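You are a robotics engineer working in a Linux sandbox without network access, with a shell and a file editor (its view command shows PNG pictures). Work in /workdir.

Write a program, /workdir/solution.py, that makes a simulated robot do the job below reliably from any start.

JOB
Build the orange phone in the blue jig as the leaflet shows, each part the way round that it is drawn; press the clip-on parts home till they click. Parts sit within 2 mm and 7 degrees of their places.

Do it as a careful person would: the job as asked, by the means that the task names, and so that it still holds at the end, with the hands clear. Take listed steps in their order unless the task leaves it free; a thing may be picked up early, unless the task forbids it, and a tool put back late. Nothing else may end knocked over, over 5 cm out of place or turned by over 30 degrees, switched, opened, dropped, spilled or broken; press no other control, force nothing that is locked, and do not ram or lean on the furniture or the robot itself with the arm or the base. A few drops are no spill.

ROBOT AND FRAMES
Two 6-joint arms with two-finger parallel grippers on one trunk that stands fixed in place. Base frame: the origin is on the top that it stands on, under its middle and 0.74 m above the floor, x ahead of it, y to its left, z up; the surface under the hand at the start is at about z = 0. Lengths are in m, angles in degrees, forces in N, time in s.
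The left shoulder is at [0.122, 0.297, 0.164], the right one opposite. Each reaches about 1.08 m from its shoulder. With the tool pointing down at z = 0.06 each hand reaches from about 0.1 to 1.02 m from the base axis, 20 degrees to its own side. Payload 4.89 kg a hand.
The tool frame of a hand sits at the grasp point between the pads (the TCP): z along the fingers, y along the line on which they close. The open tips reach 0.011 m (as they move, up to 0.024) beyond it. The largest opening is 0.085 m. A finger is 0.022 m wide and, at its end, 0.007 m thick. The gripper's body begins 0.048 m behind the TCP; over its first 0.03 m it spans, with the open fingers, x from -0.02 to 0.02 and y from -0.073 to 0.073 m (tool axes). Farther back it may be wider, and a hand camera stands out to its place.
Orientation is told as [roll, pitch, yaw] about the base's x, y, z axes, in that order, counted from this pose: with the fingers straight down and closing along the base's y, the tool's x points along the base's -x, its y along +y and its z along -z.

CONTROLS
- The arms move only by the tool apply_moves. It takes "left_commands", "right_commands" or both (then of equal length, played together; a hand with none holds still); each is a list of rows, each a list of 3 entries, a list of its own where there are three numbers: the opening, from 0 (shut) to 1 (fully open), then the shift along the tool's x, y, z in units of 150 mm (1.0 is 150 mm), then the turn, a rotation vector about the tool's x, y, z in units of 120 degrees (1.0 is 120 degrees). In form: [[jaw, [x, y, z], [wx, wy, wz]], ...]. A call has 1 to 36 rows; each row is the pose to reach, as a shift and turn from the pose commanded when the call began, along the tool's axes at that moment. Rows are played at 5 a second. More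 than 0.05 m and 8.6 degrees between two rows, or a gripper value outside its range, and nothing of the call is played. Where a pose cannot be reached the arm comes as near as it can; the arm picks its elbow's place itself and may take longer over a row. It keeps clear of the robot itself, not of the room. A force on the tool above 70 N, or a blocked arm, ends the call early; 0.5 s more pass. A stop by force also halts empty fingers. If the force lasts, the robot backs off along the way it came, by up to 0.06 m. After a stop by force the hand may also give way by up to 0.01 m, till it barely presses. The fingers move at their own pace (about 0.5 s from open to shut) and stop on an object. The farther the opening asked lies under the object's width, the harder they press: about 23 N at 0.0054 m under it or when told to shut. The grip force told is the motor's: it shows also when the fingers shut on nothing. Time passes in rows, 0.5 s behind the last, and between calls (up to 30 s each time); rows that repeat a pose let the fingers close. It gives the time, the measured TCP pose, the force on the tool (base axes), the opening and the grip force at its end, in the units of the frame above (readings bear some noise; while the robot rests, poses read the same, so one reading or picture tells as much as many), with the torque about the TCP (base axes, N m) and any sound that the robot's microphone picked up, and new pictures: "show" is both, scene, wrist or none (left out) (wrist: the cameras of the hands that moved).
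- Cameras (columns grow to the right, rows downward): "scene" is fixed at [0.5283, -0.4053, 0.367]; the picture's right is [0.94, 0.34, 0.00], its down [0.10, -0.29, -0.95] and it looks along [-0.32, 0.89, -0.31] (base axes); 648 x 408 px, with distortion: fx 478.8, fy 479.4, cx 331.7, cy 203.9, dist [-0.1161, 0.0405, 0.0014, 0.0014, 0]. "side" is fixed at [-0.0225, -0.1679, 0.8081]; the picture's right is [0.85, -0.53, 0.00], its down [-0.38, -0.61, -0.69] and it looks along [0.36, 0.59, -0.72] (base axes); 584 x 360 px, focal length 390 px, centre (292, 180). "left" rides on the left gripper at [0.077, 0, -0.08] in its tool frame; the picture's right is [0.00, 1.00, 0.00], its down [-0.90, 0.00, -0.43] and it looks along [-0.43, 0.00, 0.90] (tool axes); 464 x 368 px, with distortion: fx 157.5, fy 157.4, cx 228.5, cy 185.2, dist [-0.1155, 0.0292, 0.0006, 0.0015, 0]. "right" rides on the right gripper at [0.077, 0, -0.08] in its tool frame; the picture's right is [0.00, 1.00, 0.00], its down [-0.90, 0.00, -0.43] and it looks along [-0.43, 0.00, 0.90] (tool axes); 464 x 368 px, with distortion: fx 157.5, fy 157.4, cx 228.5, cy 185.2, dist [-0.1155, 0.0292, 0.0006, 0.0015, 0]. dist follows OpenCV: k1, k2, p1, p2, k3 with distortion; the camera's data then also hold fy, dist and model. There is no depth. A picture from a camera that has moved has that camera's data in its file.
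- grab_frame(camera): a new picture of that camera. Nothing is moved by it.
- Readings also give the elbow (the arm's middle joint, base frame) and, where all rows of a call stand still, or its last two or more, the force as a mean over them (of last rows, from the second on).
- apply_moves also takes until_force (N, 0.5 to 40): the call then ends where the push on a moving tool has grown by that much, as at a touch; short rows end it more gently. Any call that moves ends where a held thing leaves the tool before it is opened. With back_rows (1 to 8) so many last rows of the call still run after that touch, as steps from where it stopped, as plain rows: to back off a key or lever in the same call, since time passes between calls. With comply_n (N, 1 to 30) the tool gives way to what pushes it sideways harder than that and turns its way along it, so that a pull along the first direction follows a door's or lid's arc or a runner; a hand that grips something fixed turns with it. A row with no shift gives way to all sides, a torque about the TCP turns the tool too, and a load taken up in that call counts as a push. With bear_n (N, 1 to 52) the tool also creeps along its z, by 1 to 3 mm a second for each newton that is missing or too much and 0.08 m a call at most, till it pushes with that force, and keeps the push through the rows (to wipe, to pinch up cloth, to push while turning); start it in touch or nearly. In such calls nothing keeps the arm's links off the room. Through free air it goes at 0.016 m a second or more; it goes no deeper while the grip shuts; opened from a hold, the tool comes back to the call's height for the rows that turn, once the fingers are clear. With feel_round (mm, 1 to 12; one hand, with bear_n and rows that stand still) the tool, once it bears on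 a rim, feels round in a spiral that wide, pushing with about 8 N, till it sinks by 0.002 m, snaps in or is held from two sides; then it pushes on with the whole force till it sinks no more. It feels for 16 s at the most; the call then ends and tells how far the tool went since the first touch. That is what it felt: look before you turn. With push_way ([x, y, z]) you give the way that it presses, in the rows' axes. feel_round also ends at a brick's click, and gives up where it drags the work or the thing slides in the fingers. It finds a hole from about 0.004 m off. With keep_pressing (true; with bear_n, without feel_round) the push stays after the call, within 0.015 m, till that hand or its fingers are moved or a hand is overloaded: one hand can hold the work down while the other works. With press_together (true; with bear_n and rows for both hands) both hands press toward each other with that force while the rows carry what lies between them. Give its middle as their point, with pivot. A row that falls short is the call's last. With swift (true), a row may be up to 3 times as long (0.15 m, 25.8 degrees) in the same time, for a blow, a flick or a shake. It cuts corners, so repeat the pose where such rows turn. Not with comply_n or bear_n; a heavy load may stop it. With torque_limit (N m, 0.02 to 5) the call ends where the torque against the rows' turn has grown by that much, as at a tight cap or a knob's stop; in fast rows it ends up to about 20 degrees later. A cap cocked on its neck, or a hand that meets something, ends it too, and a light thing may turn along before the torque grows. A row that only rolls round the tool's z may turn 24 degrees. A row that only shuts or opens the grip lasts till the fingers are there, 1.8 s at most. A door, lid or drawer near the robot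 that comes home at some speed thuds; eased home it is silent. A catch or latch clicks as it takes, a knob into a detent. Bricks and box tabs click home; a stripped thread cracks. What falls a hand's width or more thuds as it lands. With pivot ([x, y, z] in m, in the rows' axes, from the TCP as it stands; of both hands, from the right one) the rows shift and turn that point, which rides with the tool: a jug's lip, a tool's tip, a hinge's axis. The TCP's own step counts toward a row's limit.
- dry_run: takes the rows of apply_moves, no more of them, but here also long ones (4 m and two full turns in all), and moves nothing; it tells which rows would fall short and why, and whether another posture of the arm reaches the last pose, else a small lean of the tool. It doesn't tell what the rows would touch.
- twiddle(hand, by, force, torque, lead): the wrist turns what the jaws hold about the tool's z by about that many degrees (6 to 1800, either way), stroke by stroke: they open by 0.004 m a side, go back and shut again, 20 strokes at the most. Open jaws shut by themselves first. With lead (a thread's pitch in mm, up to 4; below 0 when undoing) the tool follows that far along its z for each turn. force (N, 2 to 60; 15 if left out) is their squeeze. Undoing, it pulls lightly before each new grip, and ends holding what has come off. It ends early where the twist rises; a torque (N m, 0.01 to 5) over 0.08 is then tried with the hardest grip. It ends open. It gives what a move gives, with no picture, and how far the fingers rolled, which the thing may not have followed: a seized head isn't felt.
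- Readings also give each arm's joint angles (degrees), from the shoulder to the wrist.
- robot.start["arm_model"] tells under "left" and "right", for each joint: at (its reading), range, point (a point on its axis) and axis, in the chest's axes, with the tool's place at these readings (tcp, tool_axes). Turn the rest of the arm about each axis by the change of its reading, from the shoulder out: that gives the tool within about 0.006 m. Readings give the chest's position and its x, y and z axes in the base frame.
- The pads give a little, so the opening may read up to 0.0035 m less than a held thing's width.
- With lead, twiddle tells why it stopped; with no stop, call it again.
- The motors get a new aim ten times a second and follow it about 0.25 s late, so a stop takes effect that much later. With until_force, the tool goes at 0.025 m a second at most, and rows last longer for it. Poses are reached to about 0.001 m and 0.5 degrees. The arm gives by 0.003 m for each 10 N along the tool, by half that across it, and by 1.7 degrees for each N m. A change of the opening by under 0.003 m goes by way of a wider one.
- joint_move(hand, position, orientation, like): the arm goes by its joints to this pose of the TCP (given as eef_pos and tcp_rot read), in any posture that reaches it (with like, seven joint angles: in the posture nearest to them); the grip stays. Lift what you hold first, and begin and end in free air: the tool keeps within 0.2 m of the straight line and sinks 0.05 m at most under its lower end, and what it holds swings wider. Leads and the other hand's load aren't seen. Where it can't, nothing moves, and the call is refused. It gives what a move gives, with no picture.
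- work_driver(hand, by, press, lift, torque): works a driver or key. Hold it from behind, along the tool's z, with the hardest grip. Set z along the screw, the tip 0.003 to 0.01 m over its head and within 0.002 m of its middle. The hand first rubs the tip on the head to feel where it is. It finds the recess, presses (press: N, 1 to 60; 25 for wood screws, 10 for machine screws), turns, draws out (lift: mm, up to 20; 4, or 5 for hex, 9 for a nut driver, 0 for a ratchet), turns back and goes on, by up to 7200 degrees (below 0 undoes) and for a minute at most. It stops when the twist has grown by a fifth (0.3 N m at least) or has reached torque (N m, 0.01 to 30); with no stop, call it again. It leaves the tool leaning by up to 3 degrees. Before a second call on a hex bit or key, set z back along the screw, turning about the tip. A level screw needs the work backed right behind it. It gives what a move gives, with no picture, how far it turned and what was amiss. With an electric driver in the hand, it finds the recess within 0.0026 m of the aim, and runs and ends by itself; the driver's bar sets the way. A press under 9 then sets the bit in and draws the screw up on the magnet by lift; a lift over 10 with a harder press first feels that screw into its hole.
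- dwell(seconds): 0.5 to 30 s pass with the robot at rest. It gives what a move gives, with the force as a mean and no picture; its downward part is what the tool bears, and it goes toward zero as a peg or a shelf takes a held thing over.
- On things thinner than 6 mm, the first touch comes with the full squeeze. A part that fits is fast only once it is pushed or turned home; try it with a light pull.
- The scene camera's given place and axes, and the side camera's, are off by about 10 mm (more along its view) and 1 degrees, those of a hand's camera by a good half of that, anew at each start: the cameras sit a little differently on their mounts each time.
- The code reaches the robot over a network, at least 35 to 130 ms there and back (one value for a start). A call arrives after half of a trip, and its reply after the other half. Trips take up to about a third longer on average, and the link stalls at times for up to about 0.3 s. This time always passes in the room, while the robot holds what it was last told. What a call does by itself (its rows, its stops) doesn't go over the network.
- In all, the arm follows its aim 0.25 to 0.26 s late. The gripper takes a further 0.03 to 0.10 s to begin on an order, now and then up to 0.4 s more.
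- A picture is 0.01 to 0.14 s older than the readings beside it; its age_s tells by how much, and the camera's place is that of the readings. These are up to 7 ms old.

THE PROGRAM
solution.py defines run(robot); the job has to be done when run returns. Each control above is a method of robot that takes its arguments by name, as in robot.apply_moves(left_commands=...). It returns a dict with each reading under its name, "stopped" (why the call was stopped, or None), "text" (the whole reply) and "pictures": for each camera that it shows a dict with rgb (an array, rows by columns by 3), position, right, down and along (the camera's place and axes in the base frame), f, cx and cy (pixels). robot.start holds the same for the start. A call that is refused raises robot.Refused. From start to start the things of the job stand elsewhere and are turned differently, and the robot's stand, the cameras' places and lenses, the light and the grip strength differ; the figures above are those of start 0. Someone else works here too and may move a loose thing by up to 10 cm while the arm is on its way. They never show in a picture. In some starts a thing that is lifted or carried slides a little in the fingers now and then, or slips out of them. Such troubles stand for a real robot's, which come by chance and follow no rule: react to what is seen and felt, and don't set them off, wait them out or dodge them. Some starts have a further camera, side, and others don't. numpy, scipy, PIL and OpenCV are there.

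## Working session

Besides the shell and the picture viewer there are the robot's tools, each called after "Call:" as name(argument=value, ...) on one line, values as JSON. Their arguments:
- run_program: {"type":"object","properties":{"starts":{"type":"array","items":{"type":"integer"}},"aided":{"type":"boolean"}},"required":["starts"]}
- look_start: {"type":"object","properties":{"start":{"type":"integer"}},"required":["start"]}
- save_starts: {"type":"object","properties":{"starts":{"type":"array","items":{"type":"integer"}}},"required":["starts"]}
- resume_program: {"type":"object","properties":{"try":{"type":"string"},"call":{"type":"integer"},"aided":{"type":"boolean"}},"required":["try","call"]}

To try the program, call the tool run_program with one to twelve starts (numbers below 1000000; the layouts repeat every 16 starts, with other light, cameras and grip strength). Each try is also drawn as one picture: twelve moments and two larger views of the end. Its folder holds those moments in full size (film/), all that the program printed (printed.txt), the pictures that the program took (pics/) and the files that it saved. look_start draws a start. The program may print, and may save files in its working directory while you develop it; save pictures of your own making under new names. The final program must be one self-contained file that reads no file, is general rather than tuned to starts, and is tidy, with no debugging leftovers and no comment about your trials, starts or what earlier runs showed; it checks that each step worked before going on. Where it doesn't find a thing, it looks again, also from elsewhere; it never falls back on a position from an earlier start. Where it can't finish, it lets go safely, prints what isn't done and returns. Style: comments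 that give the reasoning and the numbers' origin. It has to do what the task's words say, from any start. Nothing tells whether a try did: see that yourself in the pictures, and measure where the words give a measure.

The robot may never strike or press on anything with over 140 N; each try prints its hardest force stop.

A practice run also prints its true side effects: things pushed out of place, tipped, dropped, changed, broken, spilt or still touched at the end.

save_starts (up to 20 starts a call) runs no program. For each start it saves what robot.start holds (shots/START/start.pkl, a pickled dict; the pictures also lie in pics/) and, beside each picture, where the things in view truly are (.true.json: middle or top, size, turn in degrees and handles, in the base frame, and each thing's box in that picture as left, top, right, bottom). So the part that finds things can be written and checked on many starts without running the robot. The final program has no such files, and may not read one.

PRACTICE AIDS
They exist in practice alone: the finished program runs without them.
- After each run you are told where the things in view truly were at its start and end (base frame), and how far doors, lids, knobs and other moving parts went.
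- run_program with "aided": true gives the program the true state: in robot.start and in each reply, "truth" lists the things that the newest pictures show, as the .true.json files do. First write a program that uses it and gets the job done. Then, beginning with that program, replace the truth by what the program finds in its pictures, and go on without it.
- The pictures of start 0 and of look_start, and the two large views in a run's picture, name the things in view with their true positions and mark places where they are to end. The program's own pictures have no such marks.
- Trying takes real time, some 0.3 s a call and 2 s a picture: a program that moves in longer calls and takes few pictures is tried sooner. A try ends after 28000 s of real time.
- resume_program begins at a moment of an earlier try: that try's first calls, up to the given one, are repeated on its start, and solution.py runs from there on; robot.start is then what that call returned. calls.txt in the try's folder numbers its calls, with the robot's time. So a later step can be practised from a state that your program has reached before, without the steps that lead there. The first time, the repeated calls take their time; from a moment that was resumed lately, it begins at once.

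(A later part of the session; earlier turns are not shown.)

```bash
cd /workdir && cat src/00_head.py src/50_rig.py src/60_grips.py
```

```text
"""Builds the orange phone in the blue jig, part by part in the leaflet's order.

The hand cameras find the bench, the jig and each part by drawing its shape and comparing that with
their pictures. Whichever hand has the better reach takes the part, lets it down by feel, looks at it
in its place and presses it home. Lengths are in m and angles in degrees, unless a comment says otherwise.
"""
from copy import copy
from functools import cache, cached_property
from itertools import islice, product

import cv2
import numpy as np
from scipy.fft import irfft2, rfft2
from scipy.spatial.transform import Rotation

MM = 0.001
BOTH = (1, -1)
UP = np.array([0, 0, 1.0])


class Trouble(Exception):
    """A step did not work out; the message says what was seen or felt."""


def wrap(angle, period=360.0):
    """The angle (degrees) brought into -period/2 .. period/2."""
    return (angle + period / 2) % period - period / 2


def turn_z(angle):
    c, s = np.cos(np.radians(angle)), np.sin(np.radians(angle))
    return np.array([[c, -s, 0], [s, c, 0], [0, 0, 1.0]])


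def turn_by(vector):
    """Rotation matrix of a rotation vector in degrees."""
    return cv2.Rodrigues(np.radians(np.asarray(vector, float)))[0]


def turn_of(matrix):
    """Rotation vector in degrees of a rotation matrix."""
    return Rotation.from_matrix(matrix).as_rotvec(degrees=True)


def yaw_of(matrix):
    return np.degrees(np.arctan2(matrix[1, 0], matrix[0, 0]))


def unit(vector):
    return vector / np.linalg.norm(vector, axis=-1, keepdims=True)


class Frame:
    """A rigid placement: origin p (m) and axes R (columns)."""

    def __init__(self, p=(0, 0, 0), R=None):
        self.p = np.array(p, float)
        self.R = np.eye(3) if R is None else np.array(R, float)

    def __matmul__(self, other):
        return Frame(self.p + self.R @ other.p, self.R @ other.R)

    def __call__(self, points):
        return np.asarray(points, float) @ self.R.T + self.p

    def inverse(self):
        return Frame(-self.R.T @ self.p, self.R.T)

    def shifted(self, by):
        return Frame(self.p + by, self.R)

    @property
    def yaw(self):
        return yaw_of(self.R)

    @property
    def tilt(self):
        return np.degrees(np.arccos(min(1.0, abs(self.R[2, 2]))))


# ----------------------------------------------------------------------------------------------
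# Moving the hands
# ----------------------------------------------------------------------------------------------
FULL_OPENING, FINGER_HALF_WIDTH, FINGER_THICKNESS = 0.085, 0.011, 0.007
TRAVEL_HEIGHT = 0.08    # of the TCP: the tips then clear the jig and the trays
LEEWAY = 0.014          # they may be that much lower
HEADROOM = 0.009        # a part is carried only this far over the highest thing, so that it cannot fall far
BRISK, GENTLE = 0.2, 0.1    # m/s, with empty fingers and with a part in them
SCATTER = 0.0045        # the arm stops about 0.001 m from its aim, and hardly ever this far
GIVE = 0.0003           # the arm gives by this many m for each N along the tool


class Hand:
    """One arm with its gripper and camera. Lengths are in m and in the base frame."""

    def __init__(self, rig, side):
        self.rig, self.side = rig, side
        self.mount = Mount()
        self.jaw = min(rig.reply[side + "_gripper_width"], FULL_OPENING)      # the opening asked for
        self.bias = np.zeros(3)
        self.aim = self.tool                                                  # the pose commanded
        self.load = []                                                        # balls round what it holds
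        # The two arms' readings differ by about 1 mm, so each keeps its own measure of bench and phone.
        self.bench, self.phone = 0.0, None

    def reading(self, name):
        return self.rig.reply[f"{self.side}_{name}"]

    @property
    def other(self):
        return self.rig.hands[OTHER[self.side]]

    @property
    def opening(self):
        return self.reading("gripper_width")

    @property
    def tool(self):
        turn = Rotation.from_euler("xyz", self.reading("tcp_rot"), degrees=True).as_matrix()
        return Frame(self.reading("eef_pos") + self.bias, turn @ DOWN)

    @property
    def force(self):
        return np.array(self.rig.reply.get(self.side + "_mean force", self.reading("force")))

    @property
    def hull(self):
        return hand_hull(max(self.opening, self.jaw), self.load)

    @property
    def balls(self):
        return posture(self.side, [self.tool], self.hull)[0][0]

    def take_in(self, picture):
        """The view of a picture taken at rest. Parts are measured by the camera's stated place, so the
        TCP reading, which is up to some mm off that, is shifted to agree with it."""
        view = View(picture, self.mount, self.side, self.opening)
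        miss = view.tool.p - self.tool.p
        miss *= 1.0 if np.linalg.norm(miss) > 0.6 * MM else 0.5
        self.bias, self.aim = self.bias + miss, self.aim.shifted(miss)
        return view

    def look(self):
        self.hold(show="wrist")
        return self.take_in(self.rig.reply["pictures"][self.side])

    def play(self, steps, jaws=None, **options):
        """One call of apply_moves; steps are frames relative to the pose commanded at its start."""
        rows = [[jaw / FULL_OPENING, np.round(s.p / 0.15, 7).tolist(), np.round(turn_of(s.R) / 120, 7).tolist()]
                for s, jaw in zip(steps, jaws or [self.jaw] * len(steps))]
        self.rig.reply = self.rig.robot.apply_moves(**{self.side + "_commands": rows}, **options)
        for line in self.rig.reply["text"].splitlines():
            self.rig.sounds += line.replace(",", " ").split()[1:] if line.startswith("heard:") else []
        return self.rig.reply["stopped"]

    def hold(self, rows=1, **options):
        return self.play([Frame()] * rows, **options)

    def rows(self, tools, **options):
        """Moves through these tool frames. The arm stops a little off what is commanded, anew at each
        move, so the commanded pose is kept track of and only drawn slowly toward the readings."""
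        back = self.aim.inverse()
        stopped = self.play([back @ tool for tool in tools], **options)
        miss = offset(self.tool, tools[-1])
        lost = stopped or np.linalg.norm(miss[:3]) > SCATTER or np.linalg.norm(miss[3:]) > 0.02
        self.aim = self.tool if lost else nudged(tools[-1], 0.3 * miss)
        return stopped

    def settle(self, goal, within, turn=0.35):
        """Asks for a pose again and again until the arm happens to stop near enough to it.

        within: mm along the pads, across them and in height; turn: degrees.
        """
        axes = np.array([np.cross(goal.R[:, 1], UP), goal.R[:, 1], UP])
        for attempt in range(60):
            miss, slack = offset(self.tool, goal), 1 + attempt / 25
            square = np.degrees(np.abs(miss[3:]).max()) <= turn * slack
            if square and np.all(np.abs(axes @ miss[:3]) <= np.multiply(within, MM * slack)):
                return
            if self.force[2] > 6 or self.rows([Frame(goal.p, self.aim.R if square else goal.R)]):
                break
        raise Trouble(f"the {self.side} hand does not come to rest at {goal.p.round(3)}")

    def bear(self, force, rows):
        """Creeps straight down until it pushes with this force. Rows that stand still keep it on its line."""
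        stopped = self.hold(rows, bear_n=force, push_way=(-self.aim.R[2]).tolist())
        self.aim = self.tool.shifted([0, 0, -self.force[2] * GIVE])
        return stopped

    def lower(self, goal, way=UP, early=1.2 * MM):
        """The last stretch down to a tool frame, slowly and ready to stop at a touch.

        Returns the frame to work at: the goal, or just over a floor that came at most this much early.
        """
        stopped = self.rows([goal.shifted(0.005 * way), goal], until_force=5)
        miss = self.tool.p - goal.p
        if stopped:
            self.aim = goal.shifted(miss @ way * way)       # after a touch the commanded pose stays on its line
        if (miss @ way > early or "held thing" in stopped) if stopped else np.linalg.norm(miss) > SCATTER:
            raise Trouble(f"the {self.side} hand stays {np.linalg.norm(miss) / MM:.0f} mm short: {stopped or 'not stopped'}")
        return self.aim.shifted(0.5 * MM * way) if stopped else goal

    def rise(self, height, way=UP):
        start = self.aim
        return self.rows([start.shifted(part * height * way) for part in (0.15, 0.5, 1)])

    def follow(self, path):
        """Runs along a path from blend or find_path, easing in and out."""
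        tools, last = [], path[0]
        for index, tool in enumerate(path[1:], 1):
            # Path frames are 0.01 m and 2 degrees apart; rows may be 0.05 m and 8.6 degrees.
            limit = min((GENTLE if self.load else BRISK) / 5, 0.015 * (1 + len(tools)), 0.01 + 0.005 * (len(path) - index))
            if (index == len(path) - 1 or np.linalg.norm(path[index + 1].p - last.p) > limit
                    or np.linalg.norm(turn_of(last.R.T @ path[index + 1].R)) > 7.2):
                tools.append(tool)
                last = tool
        while tools:
            chunk, tools = tools[:22], tools[22:]
            stopped = self.rows(chunk)
            if stopped:
                # It backs off along the way it came, so that it does not go on leaning on what it met.
                reached = np.argmin([np.linalg.norm(offset(tool, self.tool) * [1, 1, 1, 0.3, 0.3, 0.3]) for tool in path])
                if reached and "held thing" not in stopped:
                    self.rows(path[:reached][:-6:-1])
                raise Trouble(f"the {self.side} arm was stopped on its way: {stopped}")
            miss = self.tool.inverse() @ chunk[-1]
            if np.linalg.norm(miss.p) > 0.008 or np.linalg.norm(turn_of(miss.R)) > 1.3:
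                raise Trouble(f"the {self.side} arm fell short of {chunk[-1].p.round(3)}")

    def room_for(self, tools, opening=None):
        """For each tool frame the gap to the room and to the other arm's base, which cannot make way."""
        hull = self.hull if opening is None else hand_hull(opening)
        return clearance(self.rig.room, self.side, tools, hull, self.other.balls[BASE])

    def path_to(self, goal):
        return find_path(self.rig.room, self.side, self.tool, goal, self.hull, self.other.balls)

    def go(self, goal, then=()):
        """Goes to a tool frame by a clear path. The other arm makes way for it, and for the frames to come."""
        wanted = posture(self.side, [goal, *then], self.hull)[0]
        path = ball_gap(wanted, self.other.balls[BASE.stop:]).min() > SHY + MARGIN and self.path_to(goal)
        if not path:
            free_run = find_path(self.rig.room, self.side, self.tool, goal, self.hull, self.other.balls[BASE])
            if not free_run:
                raise Trouble(f"no clear way for the {self.side} arm to {goal.p.round(3)}")
            for park in self.other.parks(wanted, posture(self.side, free_run[::-5], self.hull)[0])[:12]:
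                path = self.other.path_to(park) and find_path(
                    self.rig.room, self.side, self.tool, goal, self.hull, posture(self.other.side, [park], self.other.hull)[0][0])
                if path:
                    self.other.follow(self.other.path_to(park))
                    break
            else:
                raise Trouble(f"the {self.other.side} arm cannot make way for the other")
        self.follow(path)

    def travel(self, goal, then=()):
        """Goes from one low place to another, by way of the travel height unless they are near each other."""
        start = self.tool
        if np.linalg.norm(goal.p - start.p) > 0.09 or np.linalg.norm(turn_of(start.R.T @ goal.R)) > 15:
            for end in (start, goal):
                lack, leeway = TRAVEL_HEIGHT - end.p[2], LEEWAY + MM
                if self.load:
                    tips = [[s * FINGER_HALF_WIDTH, 0, fingertip(self.opening)] for s in BOTH]
                    lack, leeway = self.rig.highest + HEADROOM - end([*tips, *np.array(self.load)[:, :3]])[:, 2].min(), 2 * MM
                if lack > leeway:
                    self.go(end.shifted(lack * UP), [goal, *then])
        self.go(goal, then)

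    def vantages(self, point, distance, way=UP, yaw=None):
        """Tool frames from which the camera sees a point from about this way and distance: (cost, frame),
        cheapest first. The tool turns little, or to the yaw given."""
        start = (self.tool.yaw + 180) if yaw is None else yaw
        ways = [way, UP] + [turn_z(a) @ [np.sin(b), 0, np.cos(b)] for a in range(0, 360, 45) for b in (0.35, 0.65)]
        camera, options = (STATED_CAMERA @ self.mount.error).p, []
        for turn in range(-180, 180, 30):
            for lean in (0, 20, -20):
                axes = tool_frame([0, 0, 0], start + turn, (0, lean, 0)).R
                for other in ways:
                    x, y, z = -other @ axes
                    tool = Frame(point + distance * other - axes @ camera, axes)
                    # The point must lie between the fingertips and the picture's edge.
                    if -0.5 < x / z < 0.25 and abs(y / z) < 0.7:
                        tool.p[2] = max(tool.p[2], TRAVEL_HEIGHT - LEEWAY * (not self.load))
                        cost = 6 * np.linalg.norm(other - way) + abs(lean) / 20 + abs(turn) / (90 if yaw is None else 30)
                        options.append((cost, tool))
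        options.sort(key=lambda option: option[0])
        for first in range(0, len(options), 12):
            batch = options[first:first + 12]
            yield from (option for option, gap in zip(batch, self.room_for([tool for _, tool in batch])) if gap > MARGIN)

    def parks(self, *others):
        """Tool frames in which this arm is out of the other's way, best first.

        others: the other arm's balls in the poses that it has to reach, and in those that it may pass.
        """
        roll = np.clip(posture(self.side, [self.tool])[3][0], -90, 90)
        parks = [polar_tool(self.side, heading, reach, z, roll) for heading in range(-120, 106, 15)
                 for reach in (0.22, 0.32, 0.45) for z in (0.3, 0.45, 0.62)]
        parks = [park for park, gap in zip(parks, clearance(self.rig.room, self.side, parks, self.hull)) if gap > 0.025]
        gaps = np.array([[ball_gap(balls, own[BASE.stop:]).min() for balls in others]
                         for own in posture(self.side, parks, self.hull)[0]])
        costs = 0.02 * np.linalg.norm([park.p - self.tool.p for park in parks], axis=1) - np.minimum(gaps, 0.12).mean(1)
        return [parks[index] for index in np.argsort(costs) if gaps[index, 0] > SHY + MARGIN]

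    def set_jaw(self, *openings):
        """Takes the fingers to each of these openings in turn."""
        jaws = np.clip(openings, 0, FULL_OPENING).tolist()
        self.jaw = jaws[-1]
        self.hold(len(jaws), jaws=jaws)


class Rig:
    """The robot, its latest reply and what is known of the room."""

    def __init__(self, robot):
        self.robot, self.reply, self.room, self.sounds = robot, robot.start, Room(), []
        self.hands = {side: Hand(self, side) for side in SIDE}
        self.highest = 0.027        # of the things on the bench: the back cover with one end on a tray

    @property
    def clicked(self):
        """Whether a clip has snapped in, and not popped out again."""
        return [sound for sound in self.sounds if sound in ("snap", "pop")][-1:] == ["snap"]

    def look_at(self, point, distance, way=UP, yaw=None, hands=None):
        """A view of a point, by the hand that gets the best one with the least ado; None if none can."""
        offers = []
        for hand in hands or self.hands.values():
            for cost, tool in islice(hand.vantages(np.asarray(point), distance, way, yaw), 3):
                offers.append((cost + 2 * np.linalg.norm(tool.p - hand.tool.p), hand, tool))
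        for _, hand, tool in sorted(offers, key=lambda offer: offer[0]):
            try:
                hand.travel(tool)
                return hand.look()
            except Trouble as trouble:
                print(f"  looking from elsewhere: {trouble}")
        return None



# ----------------------------------------------------------------------------------------------
# Where the fingers can go
# ----------------------------------------------------------------------------------------------
PLAY, RELEASE = 0.004, 0.0015       # between each open pad and the part: in the open, and among other parts
# Leaning about the closing line keeps the wrist off the bases, the mast and the walls.
LEANS = (0, 12, -12, 22, -22, 32, -32, 42, -42)
# With under 2 mm of a side between them, the tips ride over its top; from 3.6 mm on they hold well.
DEPTHS = np.array([2.8, 3.6, 6]) * MM
SKIM = 0.6 * MM                     # the tips stay this far over what a part lies on


def nip_frame(point, closing, lean, opening):
    """The tool that closes along this direction (degrees), with the fingertips' lowest edge at the point.

    Upright, that is the middle of their ends; leaned, it is their lower corner.
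    """
    return tool_frame(point, closing - 90, (0, lean, 0)) @ Frame([FINGER_HALF_WIDTH * np.sign(lean), 0, -fingertip(opening)])


@cache
def finger_points(opening, thickness):
    """Points (tool axes) on the ends and narrow faces of the fingers.

    The fingers are taken 0.8 mm larger all round, since the arm stops about that far from its aim.
    """
    edge = FINGER_HALF_WIDTH + 0.8 * MM
    x, back = np.array([(x, 0) for x in np.linspace(-edge, edge, 33)] + [(s * edge, z * MM) for s in BOTH for z in range(1, 12)]).T
    across = opening / 2 + np.linspace(0, thickness + 0.8 * MM, 14)
    return np.stack(np.broadcast_arrays(x, np.r_[across, -across][:, None], fingertip(opening) - back), -1).reshape(-1, 3)


class Relief:
    """Heights of the jig and of what is built in it, in the frame's axes."""

    STEP, SIZE = 0.25 * MM, np.array([900, 560])

    def __init__(self, parts):
        self.heights = np.full(self.SIZE, -JIG_PAD * MM, np.float32)
        # The fingers may land on the frame and the boards, but should keep off the other parts: those count 0.8 mm higher.
        placed = [(JIG, Frame([0, 0, -JIG_PAD * MM]))]
        placed += [(part.shape, part.place.shifted((0 if part.thin else 0.8 * MM) * UP)) for part in parts]
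        for top in sorted((pose(top) for shape, pose in placed for top, _, _ in shape.solids), key=lambda ring: ring[0, 2]):
            cv2.fillConvexPoly(self.heights, self.cells(top)[:, ::-1], float(top[0, 2]))

    def cells(self, points):
        return np.clip(points[:, :2] / self.STEP + self.SIZE / 2, 0, self.SIZE - 1).round().astype(np.int32)

    def under(self, point, radius):
        """The heights within a square round a point."""
        low, high = self.cells(np.array([point - radius, point + radius]))
        return self.heights[low[0]:high[0] + 1, low[1]:high[1] + 1]

    def headroom(self, points):
        return np.min(points[:, 2] - self.heights[tuple(self.cells(points).T)])


class Grip:
    """A way to hold a part: the fingertips' lowest edge is at a point of it, as nip_frame takes it.

    tool and tips: the tool and the open fingertips' corners, in the part's axes. Grips of one kind differ
    only by some mm. spare: how much of its depth it can lose. by_feel: the tips have to be pressed on what
    is under them.
    """

    def __init__(self, point, closing, lean, width, kind, weakness, spare=MM, by_feel=False):
        self.tool, self.closing, self.lean, self.width = nip_frame(point, closing, lean, width), closing, lean, width
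        self.tips = self.tool([[i * FINGER_HALF_WIDTH, j * (width / 2 + PLAY + FINGER_THICKNESS), fingertip(width)] for i, j in CORNERS])
        self.below_foot = point[2] < 0
        self.kind, self.weakness, self.spare, self.by_feel = (closing, lean, kind), weakness, spare, by_feel
        self.short, self.cost = 0.0, weakness

    def lack(self, relief, pose, play, thickness=FINGER_THICKNESS):
        """How far too low the fingers are for what is round the part at this pose (frame's axes)."""
        return max(0.0, -relief.headroom((pose @ self.tool)(finger_points(self.width, thickness + play))))


def all_grips(part, leans=LEANS):
    """The grips by a part's sides and by its handles."""
    found, depths = [], {*DEPTHS, np.clip(part.sides[2] - SKIM, DEPTHS[0], 9 * MM)}
    square = part.shape is LINK_STRIP       # its two plugs lie at opposite ends of the pads
    for closing in (0, 90, 180, 270):
        width = part.sides[closing // 90 % 2]
        for lean in leans[:1 if square else None] if width < FULL_OPENING - 2 * PLAY else []:
            # The pads have to cover a small part's middle; the frame and the cover can be held off it.
            shifts = [0] if square else [0, 1.5, -1.5] if lean else [*range(-10, 11)]
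            shifts += [-50, -39, -31, -20, 20, 31, 39, 50] if part.shape.reach > 0.06 else []
            # In a tight spot, the outer 6 mm of a part will do.
            outer = round(part.sides[1 - closing // 90 % 2] / MM / 2) + 5
            ends = [outer, -outer] if 10 < outer < 32 and not (lean or square) else []
            for along, depth in product(shifts + ends, depths):
                # Along the tool's x: the finger's middle, or its low corner 2.5 mm past the part's middle.
                point = turn_z(closing + 90) @ [(along - 2.5 * np.sign(lean)) * MM, 0, part.sides[2] - depth]
                weakness = 0.04 * (abs(along) + abs(lean)) + 0.4 * bool(lean) - (min(depth, DEPTHS[1]) + 0.15 * depth) / MM
                found.append(Grip(point, closing, lean, width, round(along / 11), weakness + 3 * (along in ends), depth - 2.4 * MM))
    for (*point, width, closing), turn in product(part.handles, (0, 180)):
        found.append(Grip(np.array(point) * MM, closing + turn, 0, width * MM, tuple(point), 0.04 * np.hypot(*point[:2]), by_feel=True))
    return found


def seating_grips(part, built):
    """All grips, cheapest first by their cost for setting the part in after these others.

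    short: how far above its seat the part still is when the fingers meet walls or neighbours.
    """
    grips, relief, neighbours = all_grips(part), Relief(built), Relief([other for other in built if not other.thin])
    for grip in grips:
        grip.short = grip.lack(relief, part.place, RELEASE)
    # Let go within the 2 mm of a pocket's walls, a part is guided to its seat; from higher up it tumbles.
    guided = max(2 * MM, min(grip.short for grip in grips if not grip.by_feel) + 1.5 * MM)
    for grip in grips:
        grip.cost += (0.6 * grip.short + 3 * max(0, grip.short - guided)) / MM
        # A finger that meets a neighbour only with its outer 2 mm can wedge in beside it and lift the board
        # out. Upright, it comes to rest on the pocket's wall first; a leaned one's corner may slip past that.
        for obstacles in [relief] + [neighbours] * bool(grip.lean):
            whole, inner = [grip.lack(obstacles, part.place, 0, FINGER_THICKNESS - less) for less in (0, 2.8 * MM)]
            grip.cost += 3 * (whole > inner + 0.8 * MM)
    return sorted(grips, key=lambda grip: grip.cost)


def press_tools(part, spot, relief):
    """Tool frames (phone's axes) that put the shut fingertips on a spot of the seated part, clear of
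    its neighbours, with a cost each."""
    points, found = finger_points(0.0, FINGER_THICKNESS), []
    for closing in (0, 90, 180, 270):
        for lean in LEANS[:-2]:
            options = []
            for x in (0,) if lean else (0, 3, -3, 6, -6, 9, -9):
                for y in (0, 2, -2, 4, -4):
                    tool = part.place @ nip_frame(spot + turn_z(closing + 90) @ [x * MM, y * MM, 0], closing, lean, 0.0)
                    short = max(0.0, -relief.headroom(tool(points)))
                    options.append((3 * short / MM + 0.05 * np.hypot(x, 2 * y) + 0.02 * abs(lean) + 0.3 * bool(lean), tool))
            found.append(min(options, key=lambda option: option[0]))
    return found
```

```bash
cd /workdir && cat src/30_fit.py src/35_parts.py src/38_search.py
```

```text
# ----------------------------------------------------------------------------------------------
# Shapes, and fitting them to pictures
# ----------------------------------------------------------------------------------------------
# Typical colours of top faces in balanced pictures.
PALETTE = dict(
    ground=(0, 0, 0), black=(39, 42, 38), glass=(32, 35, 32), plate=(80, 90, 84), post=(38, 42, 40), grey=(84, 91, 83),
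    white=(160, 171, 152), steel=(155, 163, 143), gold=(170, 155, 85), brass=(165, 148, 72), copper=(155, 100, 52),
    red=(125, 47, 36), orange=(170, 97, 38), rust=(108, 55, 18), yellow=(158, 143, 50), cream=(180, 182, 138),
    green=(48, 116, 77), board=(38, 80, 48), teal=(48, 85, 82), blue=(45, 82, 115), navy=(50, 70, 100),
    azure=(47, 84, 130), purple=(72, 52, 92), slate=(48, 54, 52), lens=(32, 34, 48), ring=(32, 36, 35), leg=(22, 28, 24), hole=(35, 38, 31),
    text=(77, 112, 106))
METALS = ("steel", "brass", "copper", "gold")
GLARE = (170, 180, 158)     # seen from straight above, metal shines up to this white
BRIGHTNESS = (0.6, 1.6)     # a face in shade or with a sheen has this share of its typical brightness
# Brightness, red against green, blue against both. Gloss and shade hardly change hue, so it counts more.
COLOUR_AXES = np.array([[0.33, 0.33, 0.33], [2.5, -2.5, 0], [-1.25, -1.25, 2.5]], np.float32).T


def box(x, y, length, width, corner=0.0):
    """Outline (mm) of a rectangle about x, y with rounded corners."""
    angles = np.radians([q * 90 + a for q in range(4) for a in ((0, 22.5, 45, 67.5, 90) if corner else (45,))])
    signs = np.repeat([[1, 1], [-1, 1], [-1, -1], [1, -1]], len(angles) // 4, 0)
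    return [x, y] + signs * [length / 2 - corner, width / 2 - corner] + corner * np.c_[np.cos(angles), np.sin(angles)]


def disc(x, y, diameter):
    angles = np.radians(np.arange(0, 360, 15))
    return [x, y] + diameter / 2 * np.c_[np.cos(angles), np.sin(angles)]


def solid(outline, bottom, top, colour, foot=None):
    """A convex block between two heights (mm); foot is its outline at the bottom, if that differs."""
    rings = [np.c_[ring, np.full(len(ring), z)] * MM for ring, z in ((outline, top), (outline if foot is None else foot, bottom))]
    return [(*rings, colour)]


def mark(outline, height, colour):
    """A flat print, or a hole, on a face."""
    return solid(outline, height + 0.01, height + 0.01, colour)


class Shape:
    """Blocks in a part's own axes: x along the phone to its bottom end, z up from the part's foot.

    level is the height (mm) of the face that shows most; sag is how far the foot hangs below a pedestal.
    """

    FINE = 3            # samples per cell and axis when drawing
    SIDE_SHADE = 0.6    # upright faces get about this share of a top face's light

    def __init__(self, level, *solids, sag=0.0):
        self.level, self.sag, self.face = level * MM, sag * MM, UP
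        self.solids = sorted(sum(solids, []), key=lambda s: s[0][0, 2])
        self.colours = ["ground"] + sorted({colour for _, _, colour in self.solids})
        self.points = np.vstack([ring for top, foot, _ in self.solids for ring in (top, foot)])
        self.reach = np.linalg.norm(self.points[:, :2], axis=1).max()
        self.height = self.points[:, 2].max()
        paint = np.array([PALETTE[colour] for colour in self.colours], np.float32)
        metal = np.isin(self.colours, METALS)[:, None]
        self.paints = [paint]
        if metal.any() and self.reach < 0.013:      # on the larger things metal is a small share
            self.paints.append(np.where(metal, np.minimum(1.3 * paint + 55, GLARE), paint).astype(np.float32))

    def tumbled(self, turn):
        """The shape as it lies after this rotation, with its lowest point at z = 0."""
        turned = self.points @ turn.T
        place, solids = Frame([*-(turned.min(0) + turned.max(0))[:2] / 2, -turned[:, 2].min()], turn), []
        for top, foot, colour in self.solids:
            corners = place(np.vstack([top, foot]))
            upper = corners[corners[:, 2] > corners[:, 2].max() - 0.3 * np.ptp(corners[:, 2]) - 1e-9]
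            solids.append((upper[cv2.convexHull(np.float32(upper[:, :2] / MM), returnPoints=False)[:, 0]], corners, colour))
        widest = max((top for top, _, _ in solids), key=lambda top: cv2.contourArea(np.float32(top[:, :2] / MM)))
        shape = Shape(widest[:, 2].max() / MM, solids)
        shape.solids, shape.face = solids, turn @ UP
        return shape

    def cast(self, points, eye):
        """Where the rays from the eye through these points meet the level."""
        return eye[:2] + (points[:, :2] - eye[:2]) * (eye[2] - self.level) / np.maximum(eye[2] - points[:, 2:], MM)

    def lettered(self, shares):
        """The share of each cell that is not to be compared: text differs by maker, a lens by the lamp in it."""
        return shares @ np.isin(self.colours, ("text", "lens")).astype(np.float32)

    def draw(self, eye, middle, size, step):
        """Each colour's share of each cell of a plan (as View.plan gives it), seen from the eye."""
        canvas = np.zeros(np.multiply(size, self.FINE), np.uint8)
        origin = (np.array(canvas.shape) - 1) / 2
        for top, foot, colour in self.solids[::1 if eye @ self.face > 0 else -1]:      # the farthest first
            rings = [((self.cast(ring, eye) - middle) * self.FINE / step + origin)[:, ::-1] for ring in (top, foot)]
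            # Filling includes the outline's own samples, so it is drawn in by half a sample.
            rings = [((r - 0.5 * np.sign(np.round(r - r.mean(0), 3))) * 16).round().astype(np.int32) for r in rings]
            index = 2 * self.colours.index(colour)
            if foot[:, 2].min() < top[0, 2]:
                cv2.fillConvexPoly(canvas, cv2.convexHull(np.vstack(rings)), index + 1, shift=4)
            cv2.fillConvexPoly(canvas, rings[0], index, shift=4)
        rows, columns = np.ogrid[:canvas.shape[0], :canvas.shape[1]]
        count = 2 * len(self.colours)
        cells = (rows // self.FINE * size[1] + columns // self.FINE) * count + canvas
        shares = np.bincount(cells.ravel(), minlength=size[0] * size[1] * count).reshape(*size, count)
        shares = shares.astype(np.float32) / self.FINE ** 2
        return shares[..., ::2] + self.SIDE_SHADE * shares[..., 1::2]


def blur(image, sigma):
    return cv2.GaussianBlur(image, (0, 0), sigma).reshape(image.shape)


class Comparison:
    """A shape drawn at a pose and compared with a view.

    Each colour's value is solved for, and only detail of about the size soft (m) or a pixel is
    compared, so light, colour cast, gloss and soft shadows hardly matter. Gives the normal equations
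    (weight, pull) for a small shift and turn of the shape about its origin in the base's axes.
    """

    def __init__(self, view, shape, pose, soft=0.0):
        eye = pose.inverse()(view.camera.p)
        pixel = np.linalg.norm(eye - [0, 0, shape.level]) / view.focal[0]
        smooth = np.hypot(0.6 * pixel, soft)
        sigma = step = np.hypot(0.45 * pixel, smooth)       # the camera's own blur is about 0.45 pixels
        outline = shape.cast(shape.points, eye)
        low, high = outline.min(0) - 5 * sigma, outline.max(0) + 5 * sigma
        middle, size = (low + high) / 2, np.minimum((high - low) / step, 900).astype(int) + 1
        fine = 1 if step < 1.2 * pixel else 3
        image, valid = view.plan(pose @ Frame([*middle, shape.level]), fine * size, step / fine)
        centres = np.s_[fine // 2::fine, fine // 2::fine]
        image, valid = blur(image, fine * smooth / step)[centres].copy(), valid[centres]
        shares = blur(shape.draw(eye, middle, size, step), 0.96)
        clear = cv2.erode(valid.astype(np.float32), np.ones((3, 3), np.uint8))[..., None]
        clear[shape.lettered(shares) > 0.25] = 0
        valid = (clear[..., 0] > 0) & (blur(shares[..., 0], 1.5) < 0.995)
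        self.weight, self.pull, self.explained = np.zeros((6, 6)), np.zeros(6), 0.0
        self.shape, self.shares, self.colours = shape, shares[valid], image[valid] @ COLOUR_AXES
        if valid.sum() < 40:
            return
        means = (shares[valid] ** 3).T @ image[valid] / ((shares[valid] ** 3).sum(0)[:, None] + 1e-9)
        detail, layers = [a - 0.9 * blur(a * clear, 2.5) / (blur(clear, 2.5) + 1e-4) for a in (image, shares)]
        seen, drawn = detail[valid], layers[valid]
        trust = np.ones((len(seen), 1), np.float32)
        for _ in range(2):
            ridge = 0.15 * np.eye(len(means))
            colours = np.linalg.solve(drawn.T @ (drawn * trust) + ridge, drawn.T @ (seen * trust) + ridge @ means)
            miss = seen - drawn @ colours.astype(np.float32)
            energy = np.zeros(size, np.float32)
            energy[valid] = (miss ** 2).sum(1)
            # Glints, neighbours and hard shadows leave large misses; those places count less.
            scale = 2 * energy[valid].mean() + 3.0
            trust = 1 / (1 + blur(energy, 1.0)[valid][:, None] / scale)
        predicted = layers @ colours.astype(np.float32)
        slopes = [cv2.Sobel(predicted, cv2.CV_32F, dx, 1 - dx, ksize=1)[valid] / (2 * step) for dx in (0, 1)]
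        x, y = ((np.argwhere(valid) - (size - 1) / 2) * step + middle).T
        z, one, nil = shape.level + 0 * x, 1 + 0 * x, 0 * x
        rise = np.stack([nil, nil, one, y, -x, nil], 1) / (eye[2] - shape.level)
        motion = [np.stack([one, nil, nil, nil, z, -y], 1) + rise * (x - eye[0])[:, None],
                  np.stack([nil, one, nil, -z, nil, x], 1) + rise * (y - eye[1])[:, None]]
        # Neighbouring cells share their errors, so about ten of them count as one measurement.
        trust = trust[:, 0] / (10 * np.sum(trust * miss ** 2) / trust.sum() + 10)
        for slope, moves in zip(slopes, motion):
            self.pull -= moves.T @ (trust * (slope * miss).sum(1))
            for other_slope, other_moves in zip(slopes, motion):
                self.weight += moves.T @ (other_moves * (trust * (slope * other_slope).sum(1))[:, None])
        axes = np.kron(np.eye(2), pose.R)
        self.weight, self.pull = axes @ self.weight @ axes.T, axes @ self.pull
        self.explained = 1 - np.sum(miss ** 2) / np.sum((seen - seen.mean(0)) ** 2)

    @property
    def likeness(self):
        """Like explained, but in the shape's usual colours: only the ground's and the brightness are free."""
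        if not self.explained:
            return 0.0
        misses = []
        for paint in self.shape.paints:
            terms = np.dstack([self.shares[:, :1, None] * np.eye(3), self.shares @ paint @ COLOUR_AXES])
            amounts = np.linalg.lstsq(terms.reshape(-1, 4), self.colours.ravel(), rcond=None)[0]
            amounts[3] = np.clip(amounts[3], *BRIGHTNESS)
            misses.append(np.sum((terms @ amounts - self.colours) ** 2))
        return 1 - min(misses) / np.sum((self.colours - self.colours.mean(0)) ** 2)


def nudged(pose, change):
    """A pose shifted and turned about its origin by a six-vector (m, radians; base axes)."""
    return Frame(pose.p + change[:3], turn_by(np.degrees(change[3:])) @ pose.R)


def offset(pose, reference):
    return np.r_[pose.p - reference.p, np.radians(turn_of(pose.R @ reference.R.T))]


SOFTS = (1.2 * MM, 0.6 * MM, 0.0)     # blurred pictures pull from farther off, sharp ones tell most


def fit(views, shape, guess, free, softs=SOFTS):
    """The pose at which the shape agrees best with the views, and the last comparisons.

    free names what may change, in the guess's own axes: x, y, z for shifts and X, Y, Z for turns.
    """
    moves = np.kron(np.eye(2), guess.R)[:, ["xyzXYZ".index(name) for name in free]]
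    # A weak pull (5 mm, 10 degrees) toward the guess keeps in place what the pictures do not tell.
    prior = np.diag(1 / np.repeat([5 * MM, np.radians(10)], 3) ** 2)
    pose = guess
    for soft in softs:
        for _ in range(6):
            compared = [Comparison(view, shape, pose, soft) for view in views]
            weight = prior + sum(c.weight for c in compared)
            pull = sum(c.pull for c in compared) - prior @ offset(pose, guess)
            change = moves @ np.linalg.solve(moves.T @ weight @ moves, moves.T @ pull)
            moved = np.linalg.norm(change[:3]) + shape.reach * np.linalg.norm(change[3:])
            pose = nudged(pose, change * min(1.0, (2 * soft + MM) / (moved + 1e-9)))
            if moved < 0.03 * MM + 0.15 * soft:
                break
    return pose, compared


def calibrate(views, shape, pose):
    """Finds a hand camera's mount, and the place and yaw of a shape lying level, from views of it."""
    mount = views[0].mount
    for soft in np.repeat([6, 3, 1.2, 0.0], 5) * MM:
        weight, pull = np.diag(1 / np.repeat([0.02, 0.05, 0.05], 3) ** 2), np.zeros(9)
        for view in views:
            # To a picture, moving the camera is the same as moving the shape the other way.
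            camera, moves = view.camera, np.zeros((6, 9))
            moves[:3, :3] = moves[3:, 3:6] = -camera.R
            moves[:3, 3:6] = -np.cross(camera.R.T, pose.p - camera.p).T
            moves[0, 6] = moves[1, 7] = moves[5, 8] = 1
            compared = Comparison(view, shape, pose, soft)
            weight += moves.T @ compared.weight @ moves
            pull += moves.T @ compared.pull
        change = np.linalg.solve(weight, pull)
        mount.error = mount.error @ nudged(Frame(), change[:6])
        pose = nudged(pose, np.r_[change[6:8], 0, 0, 0, change[8]])
    return pose, [Comparison(view, shape, pose).explained for view in views]
# ----------------------------------------------------------------------------------------------
# The jig and the parts. All sizes are in mm, measured in close pictures of the hand cameras.
# ----------------------------------------------------------------------------------------------
CORNERS = [(i, j) for i in BOTH for j in BOTH]


def rim(outline, bottom, top, colour="black", closed=True):
    """The thin walls round a pocket. They lean outward, so they funnel a part in."""
    walls = []
    for a, b in zip(outline[:None if closed else -1], np.roll(outline, -1, 0)):
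        out = unit(np.array([b[1] - a[1], a[0] - b[0]]))
        foot = np.array([a, b, b + 0.7 * out, a + 0.7 * out])
        walls += solid(foot + 0.45 * out, bottom, top, colour, foot)
    return walls


def block(length, width, height, colour, *details):
    return Shape(height, solid(box(0, 0, length, width), 0, height, colour), *details)


def bracket(length, *details):
    """A thin plate on two legs."""
    legs = [solid(box(0, s * 27.5, length - 2, 1), 0, 8, "leg") for s in BOTH]
    return Shape(8.8, *legs, solid(box(0, 0, length, 56.7), 8, 8.8, "black"), *details)


JIG_PAD = 15.8
JIG = Shape(
    7.9, solid(box(0, 0, 198, 111, 6), 0, 7.9, "blue"), mark(np.array([[-82, 10], [-96.3, 0], [-82, -10]]), 7.9, "red"),
    solid(box(0, 0, 133, 49), 7.9, JIG_PAD, "black"), mark(box(0, -46, 108, 8), 7.9, "text"),
    *[solid(disc(91 * i, 47 * j, 6.3), 7.9, 9, "steel") + solid(box(60.5 * i, 33.5 * j, 18, 4), 7.9, 20.7, "white")
      + solid(box(71.5 * i, 22.2 * j, 4, 18), 7.9, 20.7, "white") for i, j in CORNERS])

PLATE, POSTS, BOARD = 3.3, 5.0, 6.2         # heights of the frame's floor, its posts and the boards' faces
FRAME = Shape(
    PLATE, solid(box(0, 0, 138, 62, 5), 0, 1.6, "glass"), solid(box(0, 0, 133.7, 57.8, 4), 1.6, PLATE, "plate"),
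    mark(np.array([[-32.5, -2], [-39.7, -7], [-32.5, -12]]), PLATE, "red"),
    *[rim(outline, PLATE, 5.3) for outline in (box(-57.5, -17, 13.6, 9.6), box(-58.5, 0, 9.6, 13.6), box(-58.5, 17, 10.6, 10.6),
                                               box(54, 16.5, 17.6, 17.6), disc(54, -19.5, 11.6))],
    *[rim(([17, 0] + [i, j] * np.array([[24.3, 17.3], [24.3, 26.3], [15.3, 26.3]]))[::i * j], PLATE, 5.3, closed=False)
      for i, j in CORNERS],
    *[solid(disc(x, y, 4.6), PLATE, POSTS, "post") for x, y in ((-45, 21), (-29.5, 0), (-14, -21), (48, 3), (60, 3))],
    *[solid(disc(x, y, 4.6), PLATE, POSTS, "gold") + solid(disc(x, y, 0.8), POSTS, 7.5, "gold", disc(x, y, 2))
      for x, y in ((-45, -21), (-14, 21), (48, -8), (60, -8))])

MAIN_BOARD = block(
    38.6, 52.8, 1.2, "board", *[mark(disc(15.3 * s, 20.7 * s, 2.7), 1.2, "hole") for s in BOTH],
    rim(box(-10.5, 16.5, 14.4, 14.4), 1.2, 3), rim(box(-10.5, 0, 11.4, 11.4), 1.2, 3),
    rim(box(8.5, -9.5, 14.2, 8.2), 1.2, 3, "steel"), solid(box(14.5, -21, 4, 8), 1.2, 2.5, "white"),
    *[mark(outline, 1.2, "gold") for outline in (box(-10.5, 16.5, 9, 3), box(-10.5, 0, 6, 3), box(8, 6.5, 18, 18),
                                                 box(-7.5, -16, 10, 12), *[box(x, -9.5, 1.2, 5) for x in (4.5, 8.5, 12.5)])],
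    solid(box(8, 6.5, 16, 16), 1.2, 3, "black"), solid(box(-7.5, -16, 8, 10), 1.2, 3, "black"))

PORT_BOARD = block(
    19.8, 17.6, 1.2, "navy", *[mark(disc(6 * s, -5, 2.8), 1.2, "hole") for s in BOTH],
    solid(box(-5.5, 3.1, 4, 8), 1.2, 2.5, "white"), solid(box(6.3, 3.1, 7.1, 8.6), 1.2, 4.3, "steel"))

LINK_STRIP = Shape(
    1.7, solid(np.array([[-10, -14.1], [10, 7.1], [10, 14.1], [-10, -7.1]]), 1, 1.7, "orange"),
    *[solid(box(20 * s, 10.6 * s, 20.3, 7), 1, 1.7, "orange") + solid(box(31.75 * s, 10.6 * s, 6, 9), 0, 2.2, "black")
      + mark(box(31.75 * s, 10.6 * s, 5, 7.4), 2.2, "steel") for s in BOTH], sag=1)

BACK_COVER = Shape(
    13.5, solid(box(0, 0, 138, 62, 5), 0, 13.5, "orange"), rim(box(-40, 8.25, 15.3, 33.4), 13.5, 14.9, "rust"),
    *[mark(disc(x, y, diameter), 13.5, "hole") for x, y, diameter in ((-40, 16.5, 9.8), (-40, 0, 8.6), (-20.5, 0, 13.8))],
    mark(box(24, 0, 44, 12), 13.5, "text"))


class Part:
    """A part and its place in the phone.

    place: x, y and the foot's height in the frame's axes. symmetry: the turn (degrees) after which it
    looks the same, 0 if round. sides: length, width and top of the faces that the pads can hold.
    presses: the spots (x, y, height) on which it is pressed home. clips: whether it clicks in.
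    handles: where a thin part can be held when it lies flat (x, y, the tips' height, width, way of closing).
    """

    def __init__(self, name, shape, place, symmetry, sides, presses=None, clips=False, handles=()):
        self.name, self.shape, self.symmetry, self.clips, self.handles = name, shape, symmetry, clips, handles
        self.place = Frame(np.array(place) * MM)
        self.sides = np.array(sides) * MM
        self.thin = sides[2] < 3                # the fingertips have to reach below its foot
        self.long = bool(shape.reach > 0.02)
        self.presses = np.array(presses) * MM if presses else np.array([[0, 0, shape.height]])

    @cached_property
    def tumbled(self):
        """The part as it may lie after a fall: face down, or on a side that is not too narrow to stand on."""
        ways = []
        for turn in ([180, 0, 0], [90, 0, 0], [0, 90, 0])[:1 if self.thin else 2 if self.symmetry < 180 else 3]:
            shape = self.shape.tumbled(turn_by(turn))
            sides = np.ptp(shape.points, axis=0) / MM
            if shape.reach < 0.036 and sides[2] < 5 * sides[:2].min():      # longer things do not turn over
                ways.append(Part(self.name, shape, (0, 0, 0), self.symmetry if turn[0] == 180 else 360, sides))
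        return ways


def shield(length, width, colour, hole_x, hole_y):
    return block(length, width, 3.9, colour, *[mark(disc(hole_x * i, hole_y * j, 1.15), 3.9, "black") for i, j in CORNERS])


# In the leaflet's order. Within a step, each part comes while the fingers still have room beside it.
PARTS = [
    Part("phone frame", FRAME, (0, 0, 0), 360, (138, 62, 1.6), [(10, 0, PLATE)],
         handles=[(x, 0, 1.2, 57.8, 90) for x in (0, -20, 20, -39, 39)]),
    Part("headphone jack", block(12.6, 8.6, 5, "red", *[mark(box(0, 2 * s, 9, 1.1), 5, "gold") for s in BOTH]),
         (-57.5, -17, PLATE), 180, (12.6, 8.6, 5)),
    Part("earpiece", block(8.6, 12.6, 5, "white", mark(box(0, 0, 4, 9, 1.7), 5, "grey")),
         (-58.5, 0, PLATE), 180, (8.6, 12.6, 5)),
    Part("selfie camera", block(9.6, 9.6, 4.7, "purple", solid(disc(0, 0, 6.5), 4.7, 4.9, "black")),
         (-58.5, 17, PLATE), 90, (9.6, 9.6, 4.7)),
    Part("vibration motor", Shape(4, solid(disc(0, 0, 10.6), 0, 4, "steel"), mark(disc(0, 0, 8.4), 4, "azure")),
         (54, -19.5, PLATE + 0.5), 0, (10.6, 10.6, 4)),
    Part("loudspeaker", block(16.6, 16.6, 5, "black", mark(disc(0, 0, 13), 5, "grey")),
         (54, 16.5, PLATE), 90, (16.6, 16.6, 5)),
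    Part("main board", MAIN_BOARD, (-29.5, 0, POSTS), 360, (38.6, 52.8, 1.1), [(4, 0, 3)], handles=[(-10.5, 27, 1.2, 16.7, 0)]),
    Part("port board", PORT_BOARD, (54, -3, POSTS), 360, (19.8, 99, 1.2), [(5, 3, 4.3)], handles=[(6.3, 3.1, 1.2, 8.6, 90)]),
    Part("wide camera", block(10.6, 10.6, 4.3, "brass", solid(disc(0, 0, 7.7), 4.3, 5.8, "black")),
         (-40, 0, BOARD), 90, (10.6, 10.6, 4.2), clips=True),
    Part("main camera", block(13.6, 13.6, 4.2, "black", solid(disc(0, 0, 9.4), 4.2, 5.7, "ring"), mark(disc(0, 0, 5.5), 5.7, "lens")),
         (-40, 16.5, BOARD), 90, (13.6, 13.6, 4.2), clips=True),
    Part("square shield", shield(17.7, 17.7, "steel", 4.5, 4.5), (-21.5, 6.5, BOARD), 90, (17.7, 17.7, 3.9), clips=True),
    Part("card reader", block(13.8, 7.9, 3.8, "yellow", mark(box(0, 0, 9, 4.9), 3.8, "steel")),
         (-21, -9.5, BOARD), 180, (13.8, 7.9, 3.8), clips=True),
    Part("copper shield", shield(9.8, 11.8, "copper", 2.5, 3), (-37, -16, BOARD), 180, (9.8, 11.8, 3.9), clips=True),
    Part("battery", block(47.4, 51.6, 5.3, "teal", mark(box(-19.6, 0, 7.1, 50.6), 5.3, "cream"),
                          mark(box(4, -1, 33.5, 41), 5.3, "text")),
         (17, 0, PLATE), 360, (47.4, 51.6, 5.3)),
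    Part("link strip", LINK_STRIP, (16.75, -10.5, 7.6), 180, (69.5, 99, 2), [(31.75 * s, 10.6 * s, 2.2) for s in BOTH],
         clips=True, handles=[(0, 0, 0, 69.5, 0), *[(31.75 * s, 10.6 * s, 0, 9, 90) for s in BOTH]]),
    Part("large bracket", bracket(38.7, mark(disc(-10.5, 16.5, 11.8), 8.8, "hole"), mark(disc(-10.5, 0, 10), 8.8, "hole"),
                                  mark(box(8, 21, 12, 3), 8.8, "gold"), mark(box(8, -19, 12, 8), 8.8, "gold"),
                                  rim(disc(8.9, 0, 12.5), 8.8, 10.3, "ring")),
         (-29.5, 0, PLATE), 360, (38.7, 56.7, 8.8), [(4, 0, 10.3)], clips=True),
    Part("small bracket", bracket(18.8, *[mark(box(0, 18 * s, 12, 6), 8.8, "gold") for s in BOTH]),
         (54, 0, PLATE), 180, (18.8, 56.7, 8.8), clips=True),
    Part("fingerprint reader", Shape(3.9, solid(disc(0, 0, 11.7), 0, 3.9, "green"), mark(disc(0, 0, 11.7), 3.9, "steel"),
                                     mark(disc(0, 0, 9.4), 3.91, "green")),
         (-20.6, 0, PLATE + 8.8), 0, (11.7, 11.7, 3.9)),
    Part("back cover", BACK_COVER, (0, 0, 2.5), 360, (138, 62, 13.5), [(0, 0, 13.5)], clips=True),
    Part("camera cover", Shape(3.9, solid(box(0, 0, 14.7, 32.6, 2), 0, 3.9, "slate"),
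                               *[mark(disc(0, 8.2 * s, 8.6), 3.9, "ring") + mark(disc(0, 8.2 * s, 5.5), 3.91, "lens") for s in BOTH]),
         (-40, 8.25, 16), 180, (14.7, 32.6, 3.9), clips=True),
]


def assembly(parts):
    """The shape of these parts in their places."""
    solids = [(part.place(top), part.place(foot), colour) for part in parts for top, foot, colour in part.shape.solids]
    return Shape(POSTS, solids)


# ----------------------------------------------------------------------------------------------
# Searching pictures for a shape
# ----------------------------------------------------------------------------------------------
SEARCH_LEVEL = 0.012        # about the middle between the tops of parts on the bench and on pedestals
TRAY = np.array([133, 144, 127], np.float32)
GRAIN = 10                  # the variance that the pictures' grain leaves in a cell


def templates(shape, paints, symmetry, step, pixel):
    """For each yaw: the shape's colours from straight above, the ground's share, and a window round it."""
    half = int(shape.reach / step) + 4
    shares = shape.draw(np.array([0, 0, 1.0]), np.zeros(2), (2 * half + 1,) * 2, step)
    # From one yaw to the next the far corner moves by about two cells.
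    yaws = np.linspace(0, symmetry, max(1, round(np.radians(symmetry) * shape.reach / step / 2)), endpoint=False)
    for paint in paints:
        layers = blur(np.dstack([shares @ paint @ COLOUR_AXES, 1 - shares[..., 0], shape.lettered(shares)]), 0.8)
        layers[..., 1:3] = blur(layers[..., 1:3], 0.7 * pixel / step)     # the cameras smear hue more than brightness
        for yaw in yaws:
            turned = cv2.warpAffine(layers, cv2.getRotationMatrix2D((half, half), yaw, 1), layers.shape[:2])
            cover, text = turned[..., 3], turned[..., 4]
            shade = 1 - 0.4 * blur(cover, 0.004 / step)     # a soft shadow lies round each thing
            yield yaw, turned[..., :3].transpose(2, 0, 1), (1 - cover) * shade, np.minimum(1, 3 * blur(cover, 1.5)) - 0.9 * text


def strangeness(ground):
    """Squared distance of colours (first axis) from those of bench, tray or both, in light or shade."""
    usual = np.array([BENCH, TRAY]) @ COLOUR_AXES
    amounts = np.tensordot(np.linalg.pinv(usual.T), ground, 1)
    light = amounts.sum(0)
    tray = np.clip(amounts[1] / np.maximum(light, 0.1), -0.2, 1.1)
    return ((ground - np.clip(light, 0.55, 1.5) * np.tensordot(usual.T, [1 - tray, tray], 1)) ** 2).sum(0)


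def search(view, shape, symmetry, count, near=None, within=0.0, any_ground=False):
    """The places in a view that look most like the shape: (score, point, yaw) each.

    The score is the share of the contrast in the window that the shape explains, given the best ground
    colour and brightness. The points lie at SEARCH_LEVEL, or as high as the point to stay near.
    """
    centre = Frame([*view.camera.p[:2], SEARCH_LEVEL] if near is None else near)
    height = view.camera.p[2] - centre.p[2]
    step = max(0.9 * height / view.focal[0], np.ptp(shape.points[:, :2], axis=0).min() / (10 if near is None else 16))
    # Unless it is to stay near a point, the search goes out to 45 degrees from the vertical.
    size = cv2.getOptimalDFTSize(2 * int(((height if near is None else within) + shape.reach) / step) + 9)
    fine = 1 if step < 1.5 * height / view.focal[0] else 3
    image, valid = view.plan(centre, (fine * size,) * 2, step / fine)
    image = blur(cv2.resize(image, (size, size), interpolation=cv2.INTER_AREA), 0.5) @ COLOUR_AXES
    valid = cv2.resize(valid.astype(np.float32), (size, size), interpolation=cv2.INTER_AREA)
    image, power, valid = [rfft2(layers) for layers in (image.transpose(2, 0, 1), (image ** 2).sum(-1), valid)]

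    def summed(spectrum):
        """For each place of the template's corner, the sum over the template."""
        return irfft2(spectrum, (size, size))[..., :size - len(window) + 1, :size - len(window) + 1]

    best = best_yaw = 0
    paints = shape.paints[:1] if near is None else shape.paints
    for yaw, paint, ground, window in templates(shape, paints, symmetry, step, height / view.focal[0]):
        area, bare = window.sum(), np.sum(ground ** 2 * window)
        overlap = np.tensordot(paint, ground * window, 2)[:, None, None] / bare
        paint = paint - ground * overlap
        kernels = rfft2(np.array([*paint * window, ground * window / bare, window]), (size, size)).conj()
        along, round_it = summed((image * kernels[:3]).sum(0)), summed(image * kernels[3])
        norm, total = np.sum(paint ** 2 * window), summed(power * kernels[4])
        gain = np.clip(along / norm, *BRIGHTNESS)
        miss = total - bare * (round_it ** 2).sum(0) - 2 * gain * along + gain ** 2 * norm
        miss += 0 if any_ground else bare * strangeness(round_it - gain * overlap)
        contrast = total - (summed(image * kernels[4]) ** 2).sum(0) / area
        score = 1 - (miss + GRAIN * area) / (contrast + GRAIN * area)
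        score[summed(valid * kernels[4]) < 0.9 * area] = 0
        best, best_yaw = np.maximum(best, score), np.where(score > best, yaw, best_yaw)
    found = []
    for _ in range(count):
        cell = np.unravel_index(best.argmax(), best.shape)
        if best[cell] > 0:
            found.append((best[cell], centre([*(np.array(cell) - (len(best) - 1) / 2) * step, 0]), best_yaw[cell]))
        cv2.circle(best, (int(cell[1]), int(cell[0])), len(window) // 2, 0, -1)
    return found
```

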